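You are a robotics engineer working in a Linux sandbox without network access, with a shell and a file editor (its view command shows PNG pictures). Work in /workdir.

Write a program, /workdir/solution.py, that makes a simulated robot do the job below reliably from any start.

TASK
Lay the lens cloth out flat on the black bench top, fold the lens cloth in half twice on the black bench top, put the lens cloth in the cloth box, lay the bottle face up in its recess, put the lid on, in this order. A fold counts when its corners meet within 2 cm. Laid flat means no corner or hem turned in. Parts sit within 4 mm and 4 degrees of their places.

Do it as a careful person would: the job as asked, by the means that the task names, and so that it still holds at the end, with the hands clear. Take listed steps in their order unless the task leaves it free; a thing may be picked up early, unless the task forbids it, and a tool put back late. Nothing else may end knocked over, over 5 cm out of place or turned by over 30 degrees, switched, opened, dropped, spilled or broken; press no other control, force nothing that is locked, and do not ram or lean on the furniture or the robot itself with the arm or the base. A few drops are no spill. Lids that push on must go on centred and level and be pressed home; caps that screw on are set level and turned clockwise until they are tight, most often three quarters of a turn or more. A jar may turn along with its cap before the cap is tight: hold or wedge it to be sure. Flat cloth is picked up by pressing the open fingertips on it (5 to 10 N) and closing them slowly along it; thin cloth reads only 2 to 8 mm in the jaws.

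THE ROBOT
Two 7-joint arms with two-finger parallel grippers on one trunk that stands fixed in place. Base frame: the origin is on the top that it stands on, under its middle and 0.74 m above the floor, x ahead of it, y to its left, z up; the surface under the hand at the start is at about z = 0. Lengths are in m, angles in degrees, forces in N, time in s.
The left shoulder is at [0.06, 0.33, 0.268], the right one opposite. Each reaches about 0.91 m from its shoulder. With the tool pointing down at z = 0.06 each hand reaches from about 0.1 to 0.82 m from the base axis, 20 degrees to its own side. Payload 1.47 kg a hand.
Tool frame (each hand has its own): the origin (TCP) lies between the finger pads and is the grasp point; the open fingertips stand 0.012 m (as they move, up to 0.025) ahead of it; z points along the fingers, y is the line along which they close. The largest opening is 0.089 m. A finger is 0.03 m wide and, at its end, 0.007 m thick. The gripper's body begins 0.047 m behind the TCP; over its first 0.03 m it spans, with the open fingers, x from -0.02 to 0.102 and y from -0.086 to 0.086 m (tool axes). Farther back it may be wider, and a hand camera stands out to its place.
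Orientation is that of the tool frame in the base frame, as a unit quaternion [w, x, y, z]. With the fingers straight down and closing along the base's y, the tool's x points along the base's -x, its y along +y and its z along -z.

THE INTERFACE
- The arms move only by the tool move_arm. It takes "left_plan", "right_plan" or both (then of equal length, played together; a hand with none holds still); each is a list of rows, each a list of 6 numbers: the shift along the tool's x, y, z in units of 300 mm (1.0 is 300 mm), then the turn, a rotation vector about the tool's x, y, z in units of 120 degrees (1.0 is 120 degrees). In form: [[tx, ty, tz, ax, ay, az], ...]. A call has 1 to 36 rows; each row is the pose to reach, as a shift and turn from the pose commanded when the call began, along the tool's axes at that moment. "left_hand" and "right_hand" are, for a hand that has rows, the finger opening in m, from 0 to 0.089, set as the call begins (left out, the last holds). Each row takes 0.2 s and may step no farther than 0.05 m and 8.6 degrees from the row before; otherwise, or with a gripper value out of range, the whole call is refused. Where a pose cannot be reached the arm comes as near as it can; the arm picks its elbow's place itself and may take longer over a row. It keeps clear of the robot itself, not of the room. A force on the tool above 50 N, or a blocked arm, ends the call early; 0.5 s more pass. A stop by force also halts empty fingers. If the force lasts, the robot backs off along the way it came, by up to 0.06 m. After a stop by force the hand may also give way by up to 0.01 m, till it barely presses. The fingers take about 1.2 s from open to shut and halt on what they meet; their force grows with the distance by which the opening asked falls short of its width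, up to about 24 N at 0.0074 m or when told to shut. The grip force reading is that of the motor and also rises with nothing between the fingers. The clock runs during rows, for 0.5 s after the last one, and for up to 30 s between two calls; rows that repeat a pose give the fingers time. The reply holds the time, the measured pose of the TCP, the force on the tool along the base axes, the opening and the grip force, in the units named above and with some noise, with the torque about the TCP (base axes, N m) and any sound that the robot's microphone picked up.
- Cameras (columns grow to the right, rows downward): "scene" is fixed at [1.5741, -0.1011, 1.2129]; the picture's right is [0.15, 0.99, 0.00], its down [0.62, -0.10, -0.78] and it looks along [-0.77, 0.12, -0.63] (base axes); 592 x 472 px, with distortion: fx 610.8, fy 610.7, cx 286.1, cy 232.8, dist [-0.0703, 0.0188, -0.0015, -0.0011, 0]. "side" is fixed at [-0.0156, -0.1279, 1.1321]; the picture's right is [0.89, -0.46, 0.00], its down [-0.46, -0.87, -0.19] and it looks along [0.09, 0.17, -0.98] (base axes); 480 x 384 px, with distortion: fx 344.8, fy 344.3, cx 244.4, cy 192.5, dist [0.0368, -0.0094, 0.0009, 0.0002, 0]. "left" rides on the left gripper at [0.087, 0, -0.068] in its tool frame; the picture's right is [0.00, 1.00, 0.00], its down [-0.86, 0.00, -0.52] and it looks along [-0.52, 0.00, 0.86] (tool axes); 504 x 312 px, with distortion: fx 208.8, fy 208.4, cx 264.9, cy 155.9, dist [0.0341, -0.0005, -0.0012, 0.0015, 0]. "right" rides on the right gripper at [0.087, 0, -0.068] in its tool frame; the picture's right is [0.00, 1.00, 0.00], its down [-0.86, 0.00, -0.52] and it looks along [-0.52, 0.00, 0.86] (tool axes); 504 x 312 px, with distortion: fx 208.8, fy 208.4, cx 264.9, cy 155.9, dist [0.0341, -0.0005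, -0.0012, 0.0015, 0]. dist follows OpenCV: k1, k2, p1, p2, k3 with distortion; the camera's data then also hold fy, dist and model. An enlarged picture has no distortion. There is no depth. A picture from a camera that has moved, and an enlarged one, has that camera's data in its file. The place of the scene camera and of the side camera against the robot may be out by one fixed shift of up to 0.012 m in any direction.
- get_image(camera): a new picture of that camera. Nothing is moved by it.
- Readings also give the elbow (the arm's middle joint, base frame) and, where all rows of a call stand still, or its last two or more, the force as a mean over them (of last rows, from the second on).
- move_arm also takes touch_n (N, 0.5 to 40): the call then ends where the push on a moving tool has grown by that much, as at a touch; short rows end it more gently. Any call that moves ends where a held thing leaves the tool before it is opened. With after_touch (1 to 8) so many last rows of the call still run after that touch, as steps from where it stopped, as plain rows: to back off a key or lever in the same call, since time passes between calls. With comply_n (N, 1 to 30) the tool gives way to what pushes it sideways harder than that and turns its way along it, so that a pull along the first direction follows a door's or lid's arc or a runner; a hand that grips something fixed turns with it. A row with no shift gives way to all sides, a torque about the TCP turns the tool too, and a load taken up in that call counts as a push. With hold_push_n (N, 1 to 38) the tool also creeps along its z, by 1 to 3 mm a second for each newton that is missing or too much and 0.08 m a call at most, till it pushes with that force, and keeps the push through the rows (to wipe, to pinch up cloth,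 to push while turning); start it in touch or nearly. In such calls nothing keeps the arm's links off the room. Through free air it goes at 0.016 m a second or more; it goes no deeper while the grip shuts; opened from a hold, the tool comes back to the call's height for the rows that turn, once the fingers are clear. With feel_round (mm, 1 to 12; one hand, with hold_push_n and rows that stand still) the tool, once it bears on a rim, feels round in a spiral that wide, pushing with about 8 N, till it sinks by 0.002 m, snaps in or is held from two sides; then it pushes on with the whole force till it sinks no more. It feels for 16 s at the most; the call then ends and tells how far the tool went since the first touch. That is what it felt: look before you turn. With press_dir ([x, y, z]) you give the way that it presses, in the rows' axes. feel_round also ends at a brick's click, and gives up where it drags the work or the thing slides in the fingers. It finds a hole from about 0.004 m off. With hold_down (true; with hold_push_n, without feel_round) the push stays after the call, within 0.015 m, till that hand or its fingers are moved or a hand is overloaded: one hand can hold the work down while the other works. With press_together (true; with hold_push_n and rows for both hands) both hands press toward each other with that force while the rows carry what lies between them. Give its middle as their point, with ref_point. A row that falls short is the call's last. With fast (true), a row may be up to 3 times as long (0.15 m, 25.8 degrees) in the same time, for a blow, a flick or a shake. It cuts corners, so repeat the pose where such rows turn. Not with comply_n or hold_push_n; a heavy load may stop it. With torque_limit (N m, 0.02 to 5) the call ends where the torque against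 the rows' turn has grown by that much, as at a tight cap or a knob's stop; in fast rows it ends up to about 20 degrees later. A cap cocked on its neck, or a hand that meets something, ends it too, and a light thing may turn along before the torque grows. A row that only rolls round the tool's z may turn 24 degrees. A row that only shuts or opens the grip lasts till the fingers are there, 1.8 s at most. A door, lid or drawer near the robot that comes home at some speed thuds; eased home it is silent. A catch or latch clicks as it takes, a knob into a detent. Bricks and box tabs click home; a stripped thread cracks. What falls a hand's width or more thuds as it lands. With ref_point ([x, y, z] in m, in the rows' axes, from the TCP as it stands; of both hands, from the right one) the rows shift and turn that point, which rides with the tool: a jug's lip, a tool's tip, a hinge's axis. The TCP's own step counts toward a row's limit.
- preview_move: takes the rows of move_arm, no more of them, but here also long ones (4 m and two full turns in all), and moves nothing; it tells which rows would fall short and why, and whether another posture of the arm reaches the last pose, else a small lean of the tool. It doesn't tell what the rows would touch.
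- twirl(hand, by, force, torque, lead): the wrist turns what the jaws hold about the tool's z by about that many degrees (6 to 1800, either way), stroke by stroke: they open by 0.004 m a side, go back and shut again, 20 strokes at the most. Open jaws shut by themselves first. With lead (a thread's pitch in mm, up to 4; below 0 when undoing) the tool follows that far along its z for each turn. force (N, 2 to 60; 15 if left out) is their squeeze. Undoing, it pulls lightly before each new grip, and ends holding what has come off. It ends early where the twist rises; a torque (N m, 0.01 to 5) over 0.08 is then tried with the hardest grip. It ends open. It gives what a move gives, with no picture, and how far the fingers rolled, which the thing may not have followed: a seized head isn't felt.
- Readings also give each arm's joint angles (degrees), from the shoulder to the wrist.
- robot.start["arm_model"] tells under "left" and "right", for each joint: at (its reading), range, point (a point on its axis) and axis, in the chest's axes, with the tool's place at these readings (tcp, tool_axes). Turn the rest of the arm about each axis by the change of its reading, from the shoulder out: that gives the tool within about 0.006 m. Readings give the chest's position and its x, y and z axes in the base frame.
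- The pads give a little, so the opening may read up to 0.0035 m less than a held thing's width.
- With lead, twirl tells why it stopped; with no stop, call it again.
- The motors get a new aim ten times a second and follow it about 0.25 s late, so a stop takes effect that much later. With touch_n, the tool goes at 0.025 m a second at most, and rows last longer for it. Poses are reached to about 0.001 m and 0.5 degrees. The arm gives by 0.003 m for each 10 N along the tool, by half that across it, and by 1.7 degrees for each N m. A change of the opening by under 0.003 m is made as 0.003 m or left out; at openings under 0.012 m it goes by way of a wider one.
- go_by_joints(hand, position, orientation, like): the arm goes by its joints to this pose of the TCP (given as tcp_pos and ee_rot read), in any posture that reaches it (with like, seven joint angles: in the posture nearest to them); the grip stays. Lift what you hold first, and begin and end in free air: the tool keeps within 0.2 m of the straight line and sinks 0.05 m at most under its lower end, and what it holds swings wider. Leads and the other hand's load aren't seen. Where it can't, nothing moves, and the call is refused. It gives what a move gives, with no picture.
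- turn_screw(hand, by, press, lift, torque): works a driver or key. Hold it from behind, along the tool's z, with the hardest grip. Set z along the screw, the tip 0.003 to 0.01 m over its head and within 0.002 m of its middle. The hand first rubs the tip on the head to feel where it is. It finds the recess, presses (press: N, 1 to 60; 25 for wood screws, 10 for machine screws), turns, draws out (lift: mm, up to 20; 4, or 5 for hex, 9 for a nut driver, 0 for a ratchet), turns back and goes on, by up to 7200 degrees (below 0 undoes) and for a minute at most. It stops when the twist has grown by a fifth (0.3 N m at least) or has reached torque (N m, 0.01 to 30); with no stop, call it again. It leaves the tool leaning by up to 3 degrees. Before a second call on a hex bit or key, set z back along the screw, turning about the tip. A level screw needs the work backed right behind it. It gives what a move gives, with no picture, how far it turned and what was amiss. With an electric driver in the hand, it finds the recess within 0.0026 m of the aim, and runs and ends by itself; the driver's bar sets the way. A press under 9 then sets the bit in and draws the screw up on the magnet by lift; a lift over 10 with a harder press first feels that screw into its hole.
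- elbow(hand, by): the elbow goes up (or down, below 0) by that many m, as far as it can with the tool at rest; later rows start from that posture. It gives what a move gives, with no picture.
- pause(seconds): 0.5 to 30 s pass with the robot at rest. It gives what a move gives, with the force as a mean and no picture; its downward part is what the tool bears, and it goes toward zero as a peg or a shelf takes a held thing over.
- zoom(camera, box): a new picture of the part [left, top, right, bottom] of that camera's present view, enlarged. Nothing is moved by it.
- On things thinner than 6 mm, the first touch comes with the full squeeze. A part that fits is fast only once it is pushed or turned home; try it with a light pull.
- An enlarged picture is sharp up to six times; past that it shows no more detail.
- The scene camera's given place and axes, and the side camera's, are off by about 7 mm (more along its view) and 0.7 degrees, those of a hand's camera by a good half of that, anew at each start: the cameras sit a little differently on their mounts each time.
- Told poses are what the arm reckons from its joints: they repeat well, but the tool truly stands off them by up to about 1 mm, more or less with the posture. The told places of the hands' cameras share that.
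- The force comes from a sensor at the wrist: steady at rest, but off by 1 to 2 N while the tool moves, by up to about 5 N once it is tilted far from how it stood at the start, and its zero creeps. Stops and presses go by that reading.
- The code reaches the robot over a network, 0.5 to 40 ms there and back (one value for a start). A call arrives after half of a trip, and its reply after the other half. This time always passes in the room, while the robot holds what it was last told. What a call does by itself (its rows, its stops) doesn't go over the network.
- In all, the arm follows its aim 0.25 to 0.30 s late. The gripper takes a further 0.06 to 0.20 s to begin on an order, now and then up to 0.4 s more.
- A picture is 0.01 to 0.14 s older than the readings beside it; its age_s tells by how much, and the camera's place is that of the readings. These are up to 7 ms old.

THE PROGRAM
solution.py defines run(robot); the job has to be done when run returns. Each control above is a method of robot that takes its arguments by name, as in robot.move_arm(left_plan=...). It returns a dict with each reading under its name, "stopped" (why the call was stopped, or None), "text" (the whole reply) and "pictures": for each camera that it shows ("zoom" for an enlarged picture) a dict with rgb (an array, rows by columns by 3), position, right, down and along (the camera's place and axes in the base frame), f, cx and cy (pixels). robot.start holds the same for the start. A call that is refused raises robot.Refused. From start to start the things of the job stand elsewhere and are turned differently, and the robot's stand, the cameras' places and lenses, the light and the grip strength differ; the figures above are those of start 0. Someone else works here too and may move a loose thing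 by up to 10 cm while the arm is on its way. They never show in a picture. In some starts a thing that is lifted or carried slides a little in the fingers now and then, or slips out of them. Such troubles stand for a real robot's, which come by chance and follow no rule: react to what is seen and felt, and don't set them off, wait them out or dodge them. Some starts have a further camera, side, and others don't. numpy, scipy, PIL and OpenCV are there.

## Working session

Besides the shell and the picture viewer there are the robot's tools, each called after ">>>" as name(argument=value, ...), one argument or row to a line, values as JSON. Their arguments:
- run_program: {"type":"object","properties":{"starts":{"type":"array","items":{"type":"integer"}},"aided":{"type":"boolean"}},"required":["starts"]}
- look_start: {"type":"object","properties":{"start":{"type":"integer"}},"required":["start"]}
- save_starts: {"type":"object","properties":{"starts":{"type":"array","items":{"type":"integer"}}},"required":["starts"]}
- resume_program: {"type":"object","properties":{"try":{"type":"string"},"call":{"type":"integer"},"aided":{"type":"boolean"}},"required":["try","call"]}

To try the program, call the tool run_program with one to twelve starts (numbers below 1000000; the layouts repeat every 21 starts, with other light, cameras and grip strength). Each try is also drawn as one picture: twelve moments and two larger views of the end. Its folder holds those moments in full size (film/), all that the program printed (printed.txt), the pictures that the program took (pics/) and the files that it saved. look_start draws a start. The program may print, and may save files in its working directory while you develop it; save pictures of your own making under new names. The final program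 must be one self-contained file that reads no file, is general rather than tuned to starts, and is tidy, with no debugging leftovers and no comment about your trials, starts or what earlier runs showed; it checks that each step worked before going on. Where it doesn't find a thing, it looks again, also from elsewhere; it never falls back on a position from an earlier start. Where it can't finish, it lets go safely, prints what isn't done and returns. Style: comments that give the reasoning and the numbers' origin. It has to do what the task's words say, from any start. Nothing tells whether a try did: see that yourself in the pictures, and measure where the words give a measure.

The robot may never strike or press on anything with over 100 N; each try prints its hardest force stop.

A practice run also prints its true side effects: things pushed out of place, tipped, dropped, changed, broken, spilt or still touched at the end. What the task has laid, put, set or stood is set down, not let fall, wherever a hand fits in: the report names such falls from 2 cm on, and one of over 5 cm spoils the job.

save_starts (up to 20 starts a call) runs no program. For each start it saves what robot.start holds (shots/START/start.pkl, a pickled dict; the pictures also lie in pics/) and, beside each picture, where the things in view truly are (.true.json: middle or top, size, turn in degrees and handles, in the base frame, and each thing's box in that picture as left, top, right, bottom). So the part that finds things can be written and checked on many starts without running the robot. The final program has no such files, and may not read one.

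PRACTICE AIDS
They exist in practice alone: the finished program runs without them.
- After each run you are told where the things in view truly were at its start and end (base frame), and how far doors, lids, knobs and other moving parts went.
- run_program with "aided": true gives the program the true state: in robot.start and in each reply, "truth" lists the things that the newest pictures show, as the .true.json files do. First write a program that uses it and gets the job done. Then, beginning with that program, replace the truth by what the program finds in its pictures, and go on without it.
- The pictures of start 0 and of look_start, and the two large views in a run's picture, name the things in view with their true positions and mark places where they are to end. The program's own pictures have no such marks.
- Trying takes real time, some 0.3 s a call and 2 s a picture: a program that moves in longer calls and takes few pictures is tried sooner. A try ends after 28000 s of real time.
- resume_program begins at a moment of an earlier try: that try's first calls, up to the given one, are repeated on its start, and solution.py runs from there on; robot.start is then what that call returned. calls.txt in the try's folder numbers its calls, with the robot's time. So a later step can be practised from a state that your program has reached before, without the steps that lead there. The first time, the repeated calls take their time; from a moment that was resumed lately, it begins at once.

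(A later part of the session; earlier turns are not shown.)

```bash
cd /workdir && wc -l src/*.py && cat src/10_geometry.py src/20_arm.py
```

```text
  118 src/10_geometry.py
  386 src/20_arm.py
  315 src/30_sight.py
   76 src/40_cloth.py
  215 src/50_rigid.py
  455 src/60_job.py
  193 src/70_fold.py
   14 src/80_run.py
 1772 total
import copy
from collections import namedtuple
from contextlib import contextmanager
from itertools import islice, permutations, product

import cv2
import numpy as np
from scipy.ndimage import gaussian_filter1d, minimum_filter1d
from scipy.optimize import least_squares
from scipy.spatial.transform import Rotation as Rot

HANDS = ("left", "right")
SIDE = {"left": 1, "right": -1}
TIPS_DOWN = 0.026  # how far the ends of the shut fingers stand ahead of the TCP


class Trouble(Exception):
    """A step did not go as meant; the caller looks again and starts it anew."""


class Slip(Trouble):
    """A held thing has left the fingers."""


# ----------------------------------------------------------------- geometry
def unit(v):
    v = np.asarray(v, float)
    return v / max(np.linalg.norm(v), 1e-12)


def dist(a, b):
    return float(np.linalg.norm(np.subtract(a, b)))


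def towards(deg):
    return np.array([np.cos(np.radians(deg)), np.sin(np.radians(deg))])


def bearing(v):
    return float(np.degrees(np.arctan2(v[1], v[0])))


def wrap(deg, period=360):
    return (deg + period / 2) % period - period / 2


def left_of(v):
    return np.array([-v[1], v[0]])


def other(hand):
    return "left" if hand == "right" else "right"


def pose(xy, z, yaw=0.0, lean=(0.0, 0.0)):
    """A hand pose [x, y, z, yaw, lean x, lean y]. The fingers point down, the camera
    (tool +x) stands out towards yaw, and the wrist leans by |lean| degrees along lean.
    Unlike quaternions these numbers can be blended without crossing the wrist's stop."""
    return np.array([xy[0], xy[1], z, yaw, lean[0], lean[1]], float)


def tilts(leans):
    """The rotation that makes an upright hand lean so; for one lean or an array of them."""
    return Rot.from_rotvec(leans @ np.array([[0, 1, 0], [-1, 0, 0]]), degrees=True)


def rotation(q):
    return tilts(q[4:]) * Rot.from_euler("xz", [180, q[3]], degrees=True)


def pose_of(position, rot):
    up = -rot.apply([0, 0, 1])
    lean = unit(up[:2]) * np.degrees(np.arctan2(np.hypot(up[0], up[1]), up[2]))
    upright = tilts(-lean) * rot
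    return np.r_[position, bearing(upright.apply([1, 0, 0])), lean]


def tip_pose(xy, z, yaw, lean=(0.0, 0.0)):
    """The pose that puts the ends of the shut fingers there."""
    q = pose(xy, z, yaw, lean)
    q[:3] -= rotation(q).apply([0, 0, TIPS_DOWN])
    return q


def raised(q, z):
    return np.r_[q[:2], z, q[3:]]


def shifted(q, by):
    return np.r_[q[:2] + by, q[2:]]


def moved(q, old, new):
    """The pose q, taken along with a thing from one frame (x, y, yaw) to another."""
    turn = new[2] - old[2]
    spin = np.c_[towards(turn), towards(turn + 90)]
    return np.r_[new[:2] + spin @ (q[:2] - old[:2]), q[2], q[3] + turn, spin @ q[4:]]


def outside(points, frame, length, width, rounding=0.0):
    """How far points lie outside a rectangle with that frame (x, y, yaw); below 0 inside."""
    local = np.abs((points - frame[:2]) @ np.c_[towards(frame[2]), towards(frame[2] + 90)])
    over = local - np.array([length, width]) / 2 + rounding
    return np.linalg.norm(np.maximum(over, 0), axis=1) + np.minimum(over.max(axis=1), 0) - rounding


def corners_of(frame, length, width):
    along, across = towards(frame[2]) * length / 2, towards(frame[2] + 90) * width / 2
    return frame[:2] + np.array([along + across, -along + across, -along - across, along - across])


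def apart(frame, size, other_frame, other_size):
    """How far the edge of one rectangle stays outside another."""
    ring = corners_of(frame, *size[:2])
    edge = np.vstack([np.linspace(ring[i - 1], ring[i], 15) for i in range(4)])
    return outside(edge, other_frame, *other_size[:2]).min()


# --------------------------------------------------------------------- arms
# The wall stands right behind the bench, whose back edge is at x = -0.18; the robot's
# pole stands on the origin.
WALL_X = -0.17
BENCH_FRONT = 0.515
POLE_RADIUS = 0.04
ARM_GAP = 0.012
# The hand as balls (x, y, z, radius in the tool frame): fingers, linkage, body, wrist, camera.
HAND_BALLS = np.array([[0, 0, 0, .03], [0, .04, -.055, .035], [0, -.04, -.055, .035],
                       [0, 0, -.10, .058], [0, 0, -.17, .048], [0, 0, -.247, .052],
                       [.087, 0, -.068, .028]])
CAMERA = np.array([0.087, 0, -0.068])  # the hand camera in the tool frame, and its right, down, along
CAMERA_AXES = np.array([[0, 1, 0], [-0.857, 0, -0.516], [-0.516, 0, 0.857]])
# How far the upper arm may lean back, in degrees. The first that clears the wall is used.
BACK_LIMITS = (28, 20, 40, 12, 4)
LEANS = np.array([(x, y) for x in range(-42, 43, 3) for y in range(-42, 43, 3) if np.hypot(x, y) <= 42], float)
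PARK = {h: pose((0.42, 0.45 * SIDE[h]), 0.26) for h in HANDS}


def touch_height(q, opening):
    """The TCP's height at which the lowest corner of a fingertip meets the bench."""
    corners = [[x, y * (opening / 2 + 0.005), 0.026] for x in (-0.012, 0.012) for y in (-1, 1)]
    return -rotation(q).apply(corners)[:, 2].min()


def gap_between(a, b):
    """The least gap between two sets of balls."""
    return (np.linalg.norm(a[:, None, :3] - b[None, :, :3], axis=2) - a[:, None, 3] - b[None, :, 3]).min()


class Arm:
    """One arm's kinematics. The controller keeps the arms neither off the wall nor safely
    off each other, so every move is played through on this model first."""

    def __init__(self, hand, model, chest):
        self.hand = hand
        self.at = np.array(model["at"])
        self.limits = np.array(model["range"])
        self.points = np.array(model["point"]) + chest
        self.axes = np.array([unit(a) for a in model["axis"]])
        self.tcp = np.array(model["tcp"]) + chest
        self.tool = np.array(model["tool_axes"]).T
        self.shoulder = self.points[0]
        self.upper = dist(self.points[3], self.points[1])
        self.fore = dist(self.points[4], self.points[3])
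        self.hand_length = (self.tcp - self.points[5]) @ self.tool[:, 2]
        self.wrist_offset = dist(self.tcp - self.hand_length * self.tool[:, 2], self.points[5])
        # the elbow joint sits beside the upper arm's axis, by this angle
        self.elbow_skew = np.degrees(np.arctan2(dist(self.points[3], self.points[2]),
                                                dist(self.points[2], self.points[1])))

    def forward(self, joints):
        turns = Rot.from_rotvec(self.axes * np.radians(joints - self.at)[:, None]).as_matrix()
        rot, shift, points, axes = np.eye(3), np.zeros(3), [], []
        for point, axis, turn in zip(self.points, self.axes, turns):
            points.append(rot @ point + shift)
            axes.append(rot @ axis)
            shift = shift + rot @ (point - turn @ point)
            rot = rot @ turn
        return rot @ self.tcp + shift, rot @ self.tool, np.array(points), np.array(axes)

    def follow(self, joints, q):
        """The joints after a short step to q: the controller takes the least joint motion."""
        goal = rotation(q).as_matrix()
        for _ in range(3):
            tcp, rot, points, axes = self.forward(joints)
            miss = np.r_[q[:3] - tcp, Rot.from_matrix(goal @ rot.T).as_rotvec()]
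            jac = np.vstack([np.cross(axes, tcp - points).T, axes.T])
            joints = joints + np.degrees(jac.T @ np.linalg.solve(jac @ jac.T + 1e-5 * np.eye(6), miss))
        return joints

    def posture(self, q):
        """The joints for q with the elbow up and the wrist unwound."""
        joints = np.array([-SIDE[self.hand] * self.heading(q), -10, 0, 115, 0, 70, 0])
        tcp, rot = self.forward(joints)[:2]
        start, goal = pose_of(tcp, Rot.from_matrix(rot)), np.r_[q[:3], self.yaw_near(q, q[3]), q[4:]]
        start[3] = self.yaw_near(start, start[3])
        for t in np.linspace(0.2, 1, 5):
            joints = self.follow(joints, start + (goal - start) * t)
        return joints

    def balls(self, joints):
        """Column, upper arm, elbow housings, forearm and hand, as balls."""
        tcp, rot, points, axes = self.forward(joints)
        top, elbow, wrist = points[2], points[3], points[4]
        arm = ([np.r_[self.shoulder - [0, 0, z], .07] for z in (0, .08, .16, .24)]
               + [np.r_[self.shoulder + (top - self.shoulder) * t, .06] for t in (.33, .67, 1)]
               + [np.r_[elbow + side * axes[3], .055] for side in (-.06, .06)]
               + [np.r_[elbow + (wrist - elbow) * t, .06] for t in (.2, .4, .6, .8, 1)])
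        return np.vstack([arm, np.c_[tcp + HAND_BALLS[:, :3] @ rot.T, HAND_BALLS[:, 3]]])

    def room(self, joints):
        """The arm's gap to the wall and the pole, the hand's to the arm's own column, and the
        wrist's and the camera's to the bench."""
        balls = self.balls(joints)
        gaps = np.minimum(balls[:, 0] - WALL_X, np.hypot(balls[:, 0], balls[:, 1]) - POLE_RADIUS) - balls[:, 3]
        above = np.hypot(np.maximum(balls[-3:, 0] - BENCH_FRONT, 0), np.maximum(balls[-3:, 2], 0)) - balls[-3:, 3]
        return min(gaps.min(), gap_between(balls[:4], balls[-len(HAND_BALLS):]), above.min())

    def heading(self, xy):
        return bearing(np.asarray(xy)[:2] - self.shoulder[:2])

    def radius(self, xy):
        return dist(np.asarray(xy)[:2], self.shoulder[:2])

    def yaw_near(self, xy, yaw, period=360):
        """The wrist is at mid-range with the camera pointing away from the shoulder."""
        return self.heading(xy) + wrap(yaw - self.heading(xy), period)

    def strain(self, tcp, leans, back_limit=BACK_LIMITS[0]):
        """How far the arm is from an easy posture with each of these leans (0: easy): it must
        be neither stretched, nor folded shut (the elbow's stop is at a span of 0.134), nor
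        lean far back, unless it faces sideways, where the wall is not behind it."""
        up = tilts(leans).apply([0, 0, 1])
        flange = tcp + self.hand_length * up - self.shoulder
        out = flange * [1, 1, 0]
        across = out - np.sum(up * out, axis=1)[:, None] * up
        wrist = flange - self.wrist_offset * across / np.linalg.norm(across, axis=1)[:, None]
        span = np.linalg.norm(wrist, axis=1)
        ahead = np.sum(wrist * out, axis=1) / np.linalg.norm(out, axis=1)
        opening = np.arccos(np.clip((self.upper ** 2 + span ** 2 - self.fore ** 2) / (2 * self.upper * span), -1, 1))
        back = np.degrees(np.arctan2(wrist[:, 2], ahead) + opening) - 90 + self.elbow_skew
        back -= 0.5 * np.maximum(np.abs(np.degrees(np.arctan2(out[:, 1], out[:, 0]))) - 40, 0)
        return (np.maximum(span - (self.upper + self.fore - 0.022), 0) + np.maximum(0.146 - span, 0)
                + np.maximum(back - back_limit, 0) * 0.005)

    def eased(self, q, back_limit=BACK_LIMITS[0]):
        """q with the least further lean, to or from the shoulder, that makes it an easy pose."""
        extra = np.array(sorted(np.arange(-50, 50.5, 0.5), key=abs))
        leans = q[4:] + extra[:, None] * towards(self.heading(q))
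        return np.r_[q[:4], leans[np.argmin(self.strain(q[:3], leans, back_limit))]]


class Arms:
    """Checked motion of both arms."""

    def __init__(self, robot):
        self.robot = robot
        self.now = robot.start
        chest = np.array(robot.start["chest position"])
        self.arm = {h: Arm(h, robot.start["arm_model"][h], chest) for h in HANDS}
        self.things = {}  # {thing: frame} of what the hands must keep clear of
        self.rehearsing = False

    def can(self, action, *args):
        """Whether all moves of that action are free. It is played on the model alone."""
        before = self.now, self.rehearsing
        self.rehearsing = True
        try:
            action(*args)
            return True
        except Trouble:
            return False
        finally:
            self.now, self.rehearsing = before

    @contextmanager
    def working_on(self, *things):
        """Lets the hands come close to these things."""
        frames = {thing: self.things.pop(thing) for thing in things}
        try:
            yield frames
        finally:
            self.things.update(frames)

    def _imagine(self, joints):
        self.now = dict(self.now)
        for h, angles in joints.items():
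            tcp, rot = self.arm[h].forward(angles)[:2]
            self.now.update({h + "_tcp_pos": tcp, h + "_joint angles": angles,
                             h + "_ee_rot": np.roll(Rot.from_matrix(rot).as_quat(), 1)})

    def frame(self, hand):
        w, x, y, z = self.now[hand + "_ee_rot"]
        return np.array(self.now[hand + "_tcp_pos"]), Rot.from_quat([x, y, z, w])

    def at(self, hand):
        q = pose_of(*self.frame(hand))
        q[3] = self.arm[hand].yaw_near(q, q[3])
        return q

    def joints(self, hand):
        return np.array(self.now[hand + "_joint angles"], float)

    def opening(self, hand):
        return self.now[hand + "_gripper_width"]

    def _rows(self, ways, step, turn, back_limit):
        """Poses, one per row, along the straight ways of one or both hands, in step."""
        fine = {h: [self.at(h)] for h in ways}
        for leg in zip(*ways.values()):
            goals = {h: np.r_[q[:3], self.arm[h].yaw_near(q, q[3]), q[4:]] for h, q in zip(ways, leg)}
            starts = {h: fine[h][-1] for h in ways}
            count = max(max(dist(goals[h][:3], starts[h][:3]) / step, dist(goals[h][3:], starts[h][3:]) / turn)
                        for h in ways)
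            count = max(1, int(np.ceil(count)))
            for h in ways:
                fine[h] += [starts[h] + (goals[h] - starts[h]) * (i + 1) / count for i in range(count)]
        if back_limit is None:
            return {h: fine[h][1:] for h in ways}
        fine = {h: fine[h][:1] + [self.arm[h].eased(q, back_limit) for q in fine[h][1:]] for h in ways}
        rows = {h: [] for h in ways}
        for i in range(1, len(next(iter(fine.values())))):
            parts = max(1, int(np.ceil(max(dist(fine[h][i][3:], fine[h][i - 1][3:]) for h in ways) / turn - 1e-6)))
            for h in ways:
                rows[h] += [fine[h][i - 1] + (fine[h][i] - fine[h][i - 1]) * (k + 1) / parts for k in range(parts)]
        return rows

    def gap(self, joints):
        """The gap between the arms with these joints; an arm that is not named stays as it is."""
        return gap_between(*(self.arm[h].balls(joints[h] if h in joints else self.joints(h)) for h in HANDS))

    def room(self, hand, joints):
        """The arm's gap to all that stands about."""
        balls = self.arm[hand].balls(joints)[-len(HAND_BALLS):]
        gaps = [np.hypot(np.maximum(outside(balls[:, :2], frame, *thing.size[:2]), 0),
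                         np.maximum(balls[:, 2] - thing.size[2], 0)) - balls[:, 3] for thing, frame in self.things.items()]
        return np.r_[(self.arm[hand].room(joints), *gaps)].min()

    def _objection(self, course):
        """What speaks against this course ({hand: joints} for each moment), or None. A move out
        of a tight place is fine as long as it makes nothing worse."""
        slack = 0 if self.rehearsing else 1  # a rehearsal is stricter, since the arms follow the model only roughly
        least_gap = min(ARM_GAP + 0.004 * (1 - slack), self.gap({}) - 0.002)
        least_room = {h: min(0.004 * (1 - slack), self.room(h, self.joints(h)) - 0.003) for h in HANDS}
        for joints in course:
            for h, angles in joints.items():
                arm = self.arm[h]
                if (angles < arm.limits[:, 0] - 3 * slack).any() or (angles > arm.limits[:, 1] + 3 * slack).any():
                    return f"the {h} arm cannot reach that way"
                if self.room(h, angles) < least_room[h]:
                    return f"the {h} arm has no room that way"
            if self.gap(joints) < least_gap:
                return "the arms would meet"
        return None

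    def _course(self, rows):
        joints = {h: self.joints(h) for h in rows}
        for row in zip(*rows.values()):
            joints = {h: self.arm[h].follow(joints[h], q) for h, q in zip(rows, row)}
            yield joints

    def _play(self, rows, options):
        plans = {}
        for h in rows:
            origin, rot = self.frame(h)
            plans[h + "_plan"] = [[*(rot.inv().apply(q[:3] - origin) / 0.3),
                                   *((rot.inv() * rotation(q)).as_rotvec(degrees=True) / 120)] for q in rows[h]]
        self.now = self.robot.move_arm(**plans, **options)
        stopped = self.now["stopped"]
        if stopped and "held thing" in stopped:
            raise Slip(stopped)
        if stopped and "as much as was asked" not in stopped:
            raise Trouble(stopped)
        if not stopped and "out of reach" in self.now["text"]:
            for h in rows:
                if dist(self.at(h)[:3], rows[h][-1][:3]) > 0.008:
                    raise Trouble(f"the {h} hand fell short of its goal")
        return bool(stopped)

    def move(self, ways, grip=None, step=0.045, fast=False, exact=False, rest=0, **options):
        """Moves the hands through their waypoints ({hand: pose or list of poses}).
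        exact: no lean is added to spare the arm. rest: so many further rows stand still at the
        end. Returns whether a touch that was asked for ended the move."""
        ways = {h: np.atleast_2d(way) for h, way in ways.items()}
        # a row may step 0.05 m and 8.6 degrees, a fast row three times that
        step, turn = (0.10, 20) if fast else (step, 7.5)
        for back_limit in (None,) if exact else BACK_LIMITS:
            rows = self._rows(ways, step, turn, back_limit)
            course = list(self._course(rows))
            objection = self._objection(course)
            if objection is None:
                break
        else:
            raise Trouble(objection)
        if self.rehearsing:
            self._imagine(course[-1])
            return False
        rows = {h: r + r[-1:] * rest for h, r in rows.items()}
        if fast:
            options["fast"] = True
        if grip is not None:
            options.update({h + "_hand": grip for h in ways})
        for first in range(0, len(next(iter(rows.values()))), 36):
            if self._play({h: r[first:first + 36] for h, r in rows.items()}, options):
                return True
        return False

    def grip(self, hands, opening, **options):
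        self.move({h: self.at(h) for h in hands}, grip=opening, exact=True, **options)

    def rise(self, hands, z, **options):
        if any(self.at(h)[2] < z - 0.003 for h in hands):
            self.move({h: raised(self.at(h), max(z, self.at(h)[2])) for h in hands}, **options)

    def hop(self, hand, q):
        """Takes a free hand to q by its joints. That swings it round its shoulder, and undoes the
        drift of elbow and wrist that straight moves bring. If the direct way is barred, it goes by
        way of a pose farther out."""
        self.rise([hand], 0.10, fast=True)
        arm, goal = self.arm[hand], self.arm[hand].posture(q)
        detours = [pose(arm.shoulder[:2] + 0.36 * towards(heading), z, heading)
                   for heading in sorted((-65, -35, 0, 35, 65), key=lambda h: abs(h - arm.heading(q))) for z in (0.16, 0.3)]
        objection, refusals = None, 0
        for way in [[]] + [[detour] for detour in detours]:
            stops = [self.joints(hand)] + [arm.posture(via) for via in way] + [goal]
            course = np.vstack([np.linspace(a, b, 2 + int(np.abs(b - a).max() / 8))[1:] for a, b in zip(stops, stops[1:])])
            if min(arm.forward(joints)[0][2] for joints in course) < min(q[2], 0.10) - 0.015:
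                continue
            objection = self._objection({hand: joints} for joints in course)
            if objection is None:
                objection = self._by_joints(hand, way + [q], stops[1:])
                if objection is None:
                    return
                refusals += 1
                if refusals == 2:
                    break
        raise Trouble(objection or f"the {hand} hand would sweep the bench")

    def _by_joints(self, hand, way, postures):
        """Returns the controller's objection, if it has one."""
        if self.rehearsing:
            return self._imagine({hand: postures[-1]})
        for q, joints in zip(way, postures):
            x, y, z, w = rotation(q).as_quat()
            try:
                self.now = self.robot.go_by_joints(hand=hand, position=list(q[:3]), orientation=[w, x, y, z], like=list(joints))
            except self.robot.Refused as refusal:
                return str(refusal)
            if self.now["stopped"]:
                raise Trouble(self.now["stopped"])
        return None

    def elbow_up(self, hand):
        """Where the upper arm has drifted back towards the wall, brings it upright with the hand at rest."""
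        _, tilt, twist = self.joints(hand)[:3]
        if tilt > -20 or abs(twist) < 10:
            return
        if abs(twist) > 80:
            raise Trouble(f"the {hand} elbow would go round the wrong way")
        if self.rehearsing:
            self._imagine({hand: self.arm[hand].posture(self.at(hand))})
        else:
            self.now = self.robot.elbow(hand=hand, by=0.1)

    def park(self, *hands):
        for hand in hands:
            if dist(self.at(hand)[:3], PARK[hand][:3]) > 0.02:
                self.hop(hand, PARK[hand])

    def suits(self, hand, q):
        """Whether that pose is easy for the arm and leaves it room."""
        arm = self.arm[hand]
        if arm.strain(q[:3], q[None, 4:])[0] > 0 or abs(wrap(q[3] - arm.heading(q))) > 150:
            return False
        joints = arm.posture(q)
        return self.room(hand, joints) > 0.008 and self.gap({hand: joints}) > ARM_GAP + 0.008

    def _cheapest(self, hand, poses, costs):
        easy = np.flatnonzero(self.arm[hand].strain(poses[:, :3], poses[:, 4:]) == 0)
        for i in easy[np.argsort(costs[easy])][:300]:
            if self.suits(hand, poses[i]):
                return poses[i]
        raise Trouble(f"the {hand} hand has no room at {np.round(poses[:, :2].mean(axis=0), 2)}")

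    def grasp_pose(self, hand, xy, yaw):
        """A pose with the fingertips on the bench at xy. If the hand has to lean, it does so mainly
        about the line of closing, so that both fingertips stay at one height."""
        poses = np.array([tip_pose(xy, -0.003, self.arm[hand].yaw_near(xy, yaw), lean) for lean in LEANS])
        return self._cheapest(hand, poses, np.hypot(LEANS @ towards(yaw), 4 * LEANS @ towards(yaw + 90)))

    def view_pose(self, hand, xy, height, yaws):
        """A pose whose camera, at that height, looks steeply down at xy. The fingers fill the
        picture's lower part, so xy is put 9 degrees above its middle: 22 off the tool's axis."""
        poses, costs = [], []
        leans = LEANS[(LEANS % 6 == 0).all(axis=1)]
        for rank, yaw in enumerate(yaws):
            rots = tilts(leans) * rotation(pose(xy, 0, yaw))
            rays = rots.apply([-np.sin(np.radians(22)), 0, np.cos(np.radians(22))])
            tcps = np.r_[xy, 0] + rays * height / rays[:, 2:] - rots.apply(CAMERA)
            slant = np.degrees(np.arccos(-rays[:, 2]))
            poses.append(np.c_[tcps, np.full(len(leans), yaw), leans][slant < 55])
            costs.append((slant + 0.7 * np.linalg.norm(leans, axis=1) + 4 * rank)[slant < 55])
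        return self._cheapest(hand, np.vstack(poses), np.concatenate(costs))
```

```bash
cd /workdir && cat src/60_job.py
```

```text
# ---------------------------------------------------------------------- job
EMPTY = 0.001      # shut jaws read less than this only with nothing between them

OUT = 0.08         # a cloth that is drawn back over the bench's edge is first left so far out, away from the arms' columns

# How far inside a tip the fingers close, and from what opening. A small bite gets a single
# layer most often, a larger one holds more surely.
BITES = ((0.016, 0.04), (0.022, 0.05), (0.025, 0.07), (0.035, 0.06))


class Job:
    def __init__(self, robot):
        self.arms = Arms(robot)
        self.eyes = Eyes(self.arms)
        self.porter = Porter(self.arms, self.eyes)
        self.things = self.arms.things
        self.place = None
        self.surprises = 0

    # ------------------------------------------------------------ getting ready
    def survey(self):
        arms, eyes = self.arms, self.eyes
        for hand, thing in (("left", BOX), ("right", LID)):
            self.park()
            self.things[thing] = eyes.calibrate(hand, thing, eyes.find(hand, thing).frame)
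        self.porter.locate(BOTTLE, "right")

    @property
    def lane(self):
        """The y along which the folded cloth lies: there both hands can clamp it at the bench's edge."""
        return min(-0.06, self.place[1] + 0.03)

    def make_room(self):
        """Chooses the place for the flat cloth, and moves the bottle and the lid out of its way."""
        # That place is at the bench's front edge, clear of the box, and as nearly between the
        # shoulders as that allows, because both hands must work close to them.
        box_edge = corners_of(self.things[BOX], *BOX.size[:2])[:, 1].min()
        self.place = np.array([BENCH_FRONT - CLOTH / 2 - 0.01, min(0.04, box_edge - CLOTH / 2 - 0.04)])
        left, right = self.place[1] + CLOTH / 2 + 0.07, min(self.place[1] - CLOTH / 2 - 0.07, self.lane - 0.17)
        zone = (np.array([self.place[0] + 0.02, (left + right) / 2, 0]), (CLOTH + 0.11, left - right))
        lid_aside = np.array([0.385, right - LID.width / 2 - 0.01, 0])
        lid_goes = apart(self.things[LID], LID.size, *zone) < -0.005
        taken = [zone] + [(lid_aside, np.add(LID.size, 0.02))] * int(lid_goes)

        def clear(frame, gap=0.0):
            return all(apart(frame, BOTTLE.size, *area) > gap for area in taken)

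        bottle = self.things[BOTTLE]
        if not clear(bottle):
            # The room that is left lies round the right column; the bench ends 0.955 right of the box.
            arm = self.arms.arm["right"]
            spots = [np.r_[arm.shoulder[:2] + radius * towards(heading), heading + askew] for radius in (0.16, 0.19, 0.22)
                     for heading in range(-90, 91, 10) for askew in (0, bottle[2] - arm.heading(bottle))]
            spots = [spot for spot in spots if spot[1] > self.things[BOX][1] - 0.88 and clear(spot, 0.01)
                     and apart(spot, BOTTLE.size, self.things[LID], LID.size) > 0.01]
            self.porter.shift(BOTTLE, sorted(spots, key=lambda spot: dist(spot[:2], bottle[:2])), clear)
        if lid_goes:
            self.porter.shift(LID, [lid_aside], lambda frame: apart(frame, LID.size, *zone) > -0.005)

    def take_stock(self):
        """Someone has moved something: measures all things anew, and clears the cloth's place again."""
        self.surprises += 1
        for hand, thing in (("right", LID), ("right", BOTTLE), ("left", BOX)):
            self.porter.locate(thing, hand)
        self.make_room()

    # ------------------------------------------------------------ handling cloth
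    def holds(self, *hands):
        return self.arms.rehearsing or all(EMPTY < self.arms.opening(h) < 0.012 for h in hands)

    def see_cloth(self, xy=None, height=0.44):
        """The outline of the whole cloth, seen from above."""
        looks = [("right", self.place if xy is None else xy)] + [(h, np.array(place)) for h in HANDS for place in SEARCH[h][:2]]
        for hand, place in looks:
            try:
                for _ in range(4):
                    self.arms.park(other(hand))
                    view = self.eyes.look(hand, place, height, 0.26, 0)
                    if self.surprises < 2 and not self.porter.accounts_for(view):
                        self.take_stock()
                        continue
                    outline = Outline(view)
                    if outline.true.mean() > 0.97 or dist(outline.middle, place) < 0.03:
                        return outline
                    place = outline.middle
            except Trouble as trouble:
                print(f"looking for the cloth: {trouble}")
        raise Trouble("the cloth is not to be seen")

    def _closing_yaw(self, hand, xy, inward):
        """Closing along inward, with the cloth towards the other hand's side if the wrist allows."""
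        yaw = inward + 90 * SIDE[hand]
        return yaw if abs(wrap(yaw - self.arms.arm[hand].heading(xy))) < 125 else yaw + 180

    def pinch(self, spots, opening):
        """Presses the open fingertips on the cloth ({hand: (xy, yaw)}), closes them slowly, and lifts
        a little. Returns whether all hands hold."""
        arms = self.arms
        poses = {h: arms.grasp_pose(h, xy, yaw) for h, (xy, yaw) in spots.items()}
        hands = list(poses)
        arms.move({h: [raised(q, 0.09), raised(q, 0.04)] for h, q in poses.items()}, grip=opening)
        arms.move({h: raised(q, 0.02) for h, q in poses.items()}, exact=True, touch_n=4)
        arms.grip(hands, opening, rest=2, hold_push_n=8)
        for narrower in (0.03, 0.014, 0.0):
            self._squeeze(hands, narrower, hold_push_n=8)
        # A finger that drags on the bare bench spends part of the squeeze; a second try gets it all.
        weak = [h for h in hands if arms.now[h + "_grip_force"] < 12 and self.holds(h)]
        if weak:
            self._squeeze(weak, 0.009)
            self._squeeze(weak, 0.0)
        try:
            arms.rise(hands, 0.05)
        except Slip:
            return False
        return self.holds(*hands)

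    def _squeeze(self, hands, opening, **options):
        try:
            self.arms.grip(hands, opening, **options)
        except Slip:  # cloth that bunches up between the fingers is taken for a loss
            self.arms.grip(hands, opening, **options)

    def take(self, hand, tip, bites=BITES):
        """Pinches the cloth at that tip. Returns the tip as it was last seen."""
        for bite, opening in bites:
            yaw = self._closing_yaw(hand, tip.xy, tip.inward)
            view = self.eyes.look(hand, tip.xy, 0.21, 0.09, yaw)
            if not self.arms.rehearsing:
                closer = Outline(view).farthest(tip.inward + 180, tip.xy)
                if dist(closer.xy, tip.xy) > 0.041:
                    raise Trouble("the cloth has moved")
                tip = closer if abs(wrap(closer.inward - tip.inward)) < 25 else closer._replace(inward=tip.inward)
            xy = tip.xy + bite * towards(tip.inward)
            if self.pinch({hand: (xy, self._closing_yaw(hand, xy, tip.inward))}, opening):
                return tip
            self.let_go(hand)
        raise Trouble("the cloth could not be pinched")

    def let_go(self, *hands):
        self.arms.grip(hands, 0.04)
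        self.arms.rise(hands, 0.12, fast=True)

    def wipe_off(self, ways):
        """Lets go and strokes the pinched fold out, each hand along its bearing."""
        arms = self.arms
        arms.grip(list(ways), 0.03)
        strokes = {}
        for h in ways:
            stroke = [arms.arm[h].eased(shifted(arms.at(h), t * towards(ways[h]))) for t in np.linspace(0, 0.035, 4)]
            strokes[h] = [raised(q, touch_height(q, 0.03) + 0.003) for q in stroke]
        arms.move(strokes)
        arms.rise(list(ways), 0.12, fast=True)

    def stretch(self, pair, first, last):
        """Parts the hands (pair(half span) gives their poses) until the cloth pulls, which it does all at
        once. Returns half the span at which it was last slack."""
        arms = self.arms
        forces = []
        for half in np.arange(first, last, 0.005):
            poses = pair(half)
            arms.move(poses, rest=2)
            if arms.rehearsing:
                continue
            between = unit(poses["left"][:3] - poses["right"][:3])
            forces.append(np.subtract(arms.now["right_mean force"], arms.now["left_mean force"]) @ between / 2)
            if forces[-1] - forces[0] > 0.9:
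                break
        if not self.holds(*HANDS):
            raise Slip("the cloth has slipped")
        return half - 0.005

    # ------------------------------------------------------------ laying it flat
    def pinchable(self, hand, xy):
        """Whether that hand can get its fingers down there, clear of the other things."""
        if xy[0] > BENCH_FRONT or self.arms.arm[other(hand)].radius(xy) < 0.22:
            return False
        if any(outside(xy[None], frame, *thing.size[:2])[0] < 0.038 for thing, frame in self.things.items()):
            return False
        return 0.17 < self.arms.arm[hand].radius(xy) < 0.70 and np.hypot(*xy) > 0.14

    def fetch(self, outline):
        """If the cloth lies in its compartment of the box, the left hand lifts it out. Returns whether it did."""
        arms, box = self.arms, self.things[BOX]
        spots = [box[:2] + (COMPARTMENT + along) * towards(box[2]) + across * towards(box[2] + 90)
                 for along, across in product((0, -0.05, 0.05), repeat=2)]
        depths = [cv2.pointPolygonTest(outline.points.astype(np.float32), tuple(spot), True) for spot in spots]
        if max(depths) < 0.01:
            return False
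        spot = spots[np.argmax(np.minimum(depths, 0.03))]
        arms.park("right")
        arms.hop("left", pose(spot, 0.14, box[2]))
        with arms.working_on(BOX):
            if not self.pinch({"left": (spot, box[2])}, 0.04):
                self.let_go("left")
                raise Slip("the cloth could not be pinched")
            arms.rise(["left"], 0.38, step=0.02)
        return True

    def first_hold(self, outline, preferred):
        """Takes the cloth by its most outstanding tip. Returns the hand that has it."""
        if self.fetch(outline):
            return "left"
        choices = [(dist(tip.xy, outline.middle) - 0.001 * tip.angle - 0.1 * abs(self.arms.arm[h].radius(tip.xy) - 0.4)
                    + 0.05 * (h == preferred), h, tip)
                   for tip in outline.tips(170) for h in HANDS if self.pinchable(h, tip.xy + 0.02 * towards(tip.inward))]
        for _, hand, tip in sorted(choices, key=lambda choice: -choice[0]):
            try:
                self.arms.park(other(hand))
                self.take(hand, tip)
                return hand
            except Trouble as trouble:
                print(f"taking the cloth: {trouble}")
                self.recover()
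        raise Trouble("no tip of the cloth is in reach")

    def drape(self, hand):
        """Lets the cloth hang from the hand and trails it down on the bench, so that what hung lowest,
        which is a corner, becomes its tail."""
        arms, y, side = self.arms, self.place[1], SIDE[hand]
        way = [pose((0.37, y + side * out), z) for out, z in ((-0.14, 0.47), (0.08, 0.32), (0.24, 0.17), (0.34, 0.095))]
        here = arms.at(hand)
        arms.move({hand: [raised(here, max(here[2], 0.12)), raised(way[0], max(here[2], 0.25))]})
        arms.move({hand: way[0]}, step=0.016, rest=3)  # slowly, or it leaves the bench swinging
        arms.move({hand: way[1:]})
        if not self.holds(hand):
            raise Slip("the cloth has slipped")

    def unfurl(self, outline):
        """From any state to one with a free hem. One hand gets a corner, the other a point on a hem near
        the opposite corner. The cloth hangs folded along the line between them; as that misses the
        diagonal, the larger part juts out with two neighbouring corners when it is laid down."""
        arms = self.arms
        keeper = "right" if self.place[1] > -0.04 else "left"  # it will end the farther from its column
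        hand = self.first_hold(outline, other(keeper))
        for trails in range(6):
            self.drape(hand)
            outline = Outline(self.eyes.look(other(hand), np.array([0.36, self.place[1] - SIDE[hand] * 0.03]), 0.38, 0.25, 0))
            tail = int(np.argmax(np.linalg.norm(outline.points - arms.at(hand)[:2], axis=1)))
            axis = outline.points[tail] - arms.at(hand)[:2]
            length = np.linalg.norm(axis)
            print("trail", hand, round(length, 3))
            # only from a corner does the cloth trail much longer than a hem
            if hand == keeper and length > (0.35 if trails < 2 else 0.27):
                break
            self.let_go(hand)
            arms.park(hand)
            hand = other(hand)
            # A short trail is still bundled up. With both fingers well on it, the pinch gets its top layer only.
            self.take(hand, outline.tip(tail), BITES if length > 0.2 else BITES[::-1])
        else:
            raise Trouble("the cloth stays bundled up")
        beside = (tail + np.r_[-80:-55, 55:80]) % len(outline.points)
        sideways = np.abs((outline.points[beside] - outline.points[tail]) @ left_of(unit(axis)))
        self.take(other(hand), outline.tip(beside[np.argmax(sideways)]), bites=BITES[1:])
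        apex = 35 * SIDE[hand]
        middle = self.place - [0.055, 0.03 * (hand == "left")]

        def pair(half, ahead=0.22, z=0.32):
            return {h: pose(middle + ahead * towards(apex) + half * towards(apex + 90 * SIDE[h]), z, apex) for h in HANDS}

        arms.move({h: [raised(arms.at(h), 0.14), pair(0.13)[h]] for h in HANDS})
        half = self.stretch(pair, 0.13, 0.21)
        print("diagonal", round(2 * half, 3))
        arms.move({h: [pair(half, ahead, z)[h] for ahead, z in ((0.25, 0.29), (0.19, 0.24), (0.02, 0.07), (0, 0.04))] for h in HANDS})
        self.let_go(*HANDS)

    def hems(self, outline):
        """The hems to lift the cloth by, the best first, each as ({hand: corner}, way). The cloth keeps the
        same face up, or the pinched corners would be left turned over: so it is laid towards the robot
        (way -1) or away from it (way 1) as it lies beyond the hem or before it."""
        nearly_flat = outline.share > 0.88
        if nearly_flat:
            fit = outline.fit(CLOTH, CLOTH)
            tips = [Tip(outline.nearest(corner), bearing(fit.frame[:2] - corner), 90 + 1000 * gap)
                    for corner, gap in zip(fit.corners, fit.gaps)]
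        else:
            tips = [tip for tip in outline.tips(130) if tip.angle > 50]
        flaws = [abs(tip.angle - 90) for tip in tips]
        choices = []
        for (i, left), (k, right) in permutations(enumerate(tips), 2):
            ahead = wrap(bearing(left.xy - right.xy) - 90)
            corners = {"left": left, "right": right}
            if not (0.22 + 0.03 * (not nearly_flat) < dist(left.xy, right.xy) < 0.335 and abs(ahead) < 115
                    and all(self.pinchable(h, tip.xy + 0.02 * towards(tip.inward)) for h, tip in corners.items())):
                continue
            cramped = sum(max(0, 0.22 - self.arms.arm[h].radius(tip.xy)) for h, tip in corners.items())
            for way in (1, -1):
                askew = [abs(wrap(tip.inward - ahead + SIDE[h] * (90 + 45 * way))) for h, tip in corners.items()]
                # laid away from the robot, the free corners do not pass over the bench's edge and keep their flaws
                kept = 15 + 0.7 * nearly_flat * (sum(flaws) - flaws[i] - flaws[k]) if way == 1 else 0
                if max(askew) < 32:
                    choices.append((flaws[i] + flaws[k] + kept + 0.3 * sum(askew) + 0.05 * abs(ahead) + 400 * cramped, corners, way))
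        return [choice[1:] for choice in sorted(choices, key=lambda choice: choice[0])]

    def spread(self, corners, way):
        """Lifts the cloth by two corners so that it hangs open, and lays it down."""
        arms = self.arms
        yaws = {}
        self.park()
        for hand in sorted(HANDS, key=lambda h: corners[h].xy[0]):
            inward = self.take(hand, corners[hand]).inward
            yaws[hand] = arms.at(hand)[3] + wrap(-SIDE[hand] * (90 + 45 * way) - inward)
        x, y = self.place

        def pair(half, ahead=0.05, z=0.345):
            # close to the shoulders the wrists lean forward, side by side
            lean = np.clip((0.06 - ahead) * 700 * z, 0, 42)
            return {h: pose((x + ahead, y + half * SIDE[h]), z, yaws[h], (lean, 0)) for h in HANDS}

        def go(*stops, **options):
            arms.move({h: [pair(half, *stop)[h] for stop in stops] for h in HANDS}, **options)

        # the hem swings round its middle, so that the hands keep their distance
        askew = bearing(arms.at("left")[:2] - arms.at("right")[:2]) - 90
        halfway = {h: (raised(arms.at(h), 0.09) + pair(0.12, 0.04, 0.2)[h]) / 2 for h in HANDS}
        middle = (halfway["left"][:2] + halfway["right"][:2]) / 2
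        arms.move({h: [raised(arms.at(h), 0.09), np.r_[middle + 0.13 * towards(askew / 2 + 90 * SIDE[h]), halfway[h][2:]],
                       pair(0.12, 0.04, 0.2)[h], pair(0.115)[h]] for h in HANDS})
        half = self.stretch(pair, 0.115, 0.155)
        if way == 1:
            # The lower hem touches down at the square's other side. From there the hands come down at
            # 45 degrees, so the cloth is laid without sliding, and at the end they draw it just taut.
            go((-0.175, 0.335), step=0.025, rest=4)
            go((-0.15, 0.305), (0.10, 0.05), (0.125, 0.032), step=0.035)
        else:
            # The cloth is let down before the bench and drawn up over its edge, which turns out what is turned under.
            go((0.215, 0.345), step=0.025, rest=3)
            go((0.215, 0.13), (0.15, 0.07), (-0.02, 0.045), (OUT - 0.135, 0.032), step=0.03)
        outward = {h: SIDE[h] * (90 - 45 * way) for h in HANDS}
        if arms.can(self.wipe_off, outward):
            self.wipe_off(outward)
        else:
            self.let_go(*HANDS)

    def press(self, hand, q, opening, force):
        """Sets the fingertips on the cloth at q and presses."""
        arms, z = self.arms, touch_height(q, opening)
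        if dist(arms.at(hand)[:2], q[:2]) > 0.05:
            arms.hop(hand, arms.arm[hand].eased(raised(q, 0.12)))
        arms.move({hand: [raised(q, 0.06), raised(q, z + 0.02)]}, grip=opening, rest=4)
        arms.move({hand: raised(q, z - 0.006)}, exact=True, touch_n=2)
        arms.grip([hand], opening, rest=1, hold_push_n=force)

    def slide(self, hand, xy, by):
        """Draws the cloth over the bench, under fingertips that press on it at xy."""
        arms = self.arms
        end = arms.grasp_pose(hand, xy + by, bearing(by) + 180)
        self.press(hand, shifted(end, np.negative(by)), 0.07, 4)
        arms.move({hand: shifted(arms.at(hand), by)}, step=0.008, exact=True, hold_push_n=4)
        arms.rise([hand], 0.12)

    def splay(self, hand, corner, inward):
        """Smooths out the crease that a pinch has left in a corner: the shut fingers press on it and open."""
        for depth, opening in ((0.04, 0.07), (0.025, 0.05)):
            xy = corner + depth * towards(inward)
            q = self.arms.grasp_pose(hand, xy, self._closing_yaw(hand, xy, inward))
            if np.hypot(*q[4:]) > 10:
                raise Trouble("a leaning hand would rumple the corner")
            self.press(hand, q, 0.0, 5)
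            self.arms.grip([hand], opening, hold_push_n=5)
            self.arms.rise([hand], 0.06)
        self.arms.rise([hand], 0.12)

    def withdraw(self, hand):
        """Opens the hand where it is, draws it back along its fingers and parks it."""
        arms = self.arms
        if arms.opening(hand) < 0.02:
            arms.grip([hand], 0.03)
        if arms.at(hand)[2] < 0.09:
            back = arms.at(hand) + np.r_[arms.frame(hand)[1].apply([0, 0, -0.045]), 0, 0, 0]
            arms.move({hand: [back, raised(back, 0.12)]}, step=0.02)
        arms.park(hand)

    def recover(self):
        """Clears the hands away. Cloth that hangs from them stays with one hand, which lays it on the bench."""
        bearers = [h for h in HANDS if self.holds(h) and self.arms.at(h)[2] > 0.07][:1]
        steps = [(self.withdraw, h) for h in HANDS if h not in bearers]
        steps += [(step, h) for h in bearers for step in (self.drape, self.withdraw)]
        for step, hand in steps + [(self.withdraw, h) for h in HANDS]:  # one hand may have been in the other's way
            try:
                step(hand)
            except Trouble as trouble:
                print(f"clearing the {hand} hand: {trouble}")

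    def park(self):
        try:
            self.arms.park("right", "left")
        except Trouble:
            self.arms.park("left", "right")

    def smooth(self, fit):
        """Splays the corners that fall a little short. Returns whether there were any."""
        done = False
        for corner, gap in zip(fit.corners, fit.gaps):
            if 0.007 < gap < 0.032 and corner[0] < BENCH_FRONT + 0.005:
                inward = bearing(fit.frame[:2] - corner)
                for hand in HANDS[::1 if corner[1] > fit.frame[1] else -1]:
                    self.arms.park(other(hand))
                    if self.arms.can(self.splay, hand, corner, inward):
                        self.splay(hand, corner, inward)
                        done = True
                        break
        return done

    def draw(self, outline, by):
        """Draws the cloth that far over the bench, by the side that goes ahead, so that it stays flat."""
        offsets = outline.points - outline.middle
        in_line = np.abs(offsets @ left_of(unit(by))) < 0.04
        lead = outline.middle + ((offsets[in_line] @ unit(by)).max() - 0.05) * unit(by)
        by = by + 0.008 * unit(by)  # what the cloth lags behind the fingers
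        for hand in HANDS[::1 if lead[1] < 0 else -1]:
            self.arms.park(other(hand))
            if self.arms.can(self.slide, hand, lead, by):
                return self.slide(hand, lead, by)
        raise Trouble("the cloth cannot be drawn that way")

    def flatten(self):
        """Works until the cloth lies flat. Returns its frame."""
        spreads, splays = 0, 0
        for rounds in range(40):
            try:
                outline = self.see_cloth()
                fit = outline.fit(CLOTH, CLOTH)
                print(f"share {outline.share:.2f} stray {fit.stray:.3f} {(fit.gaps*1000).round()} {(fit.excess*1000).round()}")
                overhangs = outline.points[:, 0].max() > BENCH_FRONT - 0.002
                off_place = self.place - fit.frame[:2]
                # A corner that is turned in by as little as 2 cm leaves a gap of 14 mm.
                flaw = max(fit.stray / 0.008, fit.gaps.max() / 0.011, np.abs(fit.excess).max() / 0.013)
                if flaw < 1 + 0.01 * rounds and not overhangs:
                    return fit.frame
                if fit.stray < 0.025 and splays < 2 - overhangs and self.smooth(fit):
                    splays += 1
                elif overhangs:
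                    near = outline.points[np.abs(outline.points[:, 1] - outline.middle[1]) < 0.04, 0].min()
                    self.draw(outline, np.array([-np.clip(near - self.place[0] + CLOTH / 2, 0.005, 0.12), 0]))
                elif outline.share > 0.88 and np.hypot(*off_place) > 0.025:
                    self.draw(outline, off_place)
                else:
                    splays = 0
                    self.park()
                    hems = self.hems(outline) if outline.share > 0.4 and (spreads < 4 or outline.share > 0.85) else []
                    hem = next((hem for hem in hems if self.arms.can(self.spread, *hem)), None)
                    if hem:
                        spreads += 1
                        print("way", hem[1], int(wrap(bearing(hem[0]["left"].xy - hem[0]["right"].xy) - 90)))
                        self.spread(*hem)
                    else:
                        spreads = 0
                        self.unfurl(outline)
            except Trouble as trouble:
                print(f"laying the cloth flat: {trouble}")
                self.recover()
        raise Trouble("the cloth would not lie flat")
```

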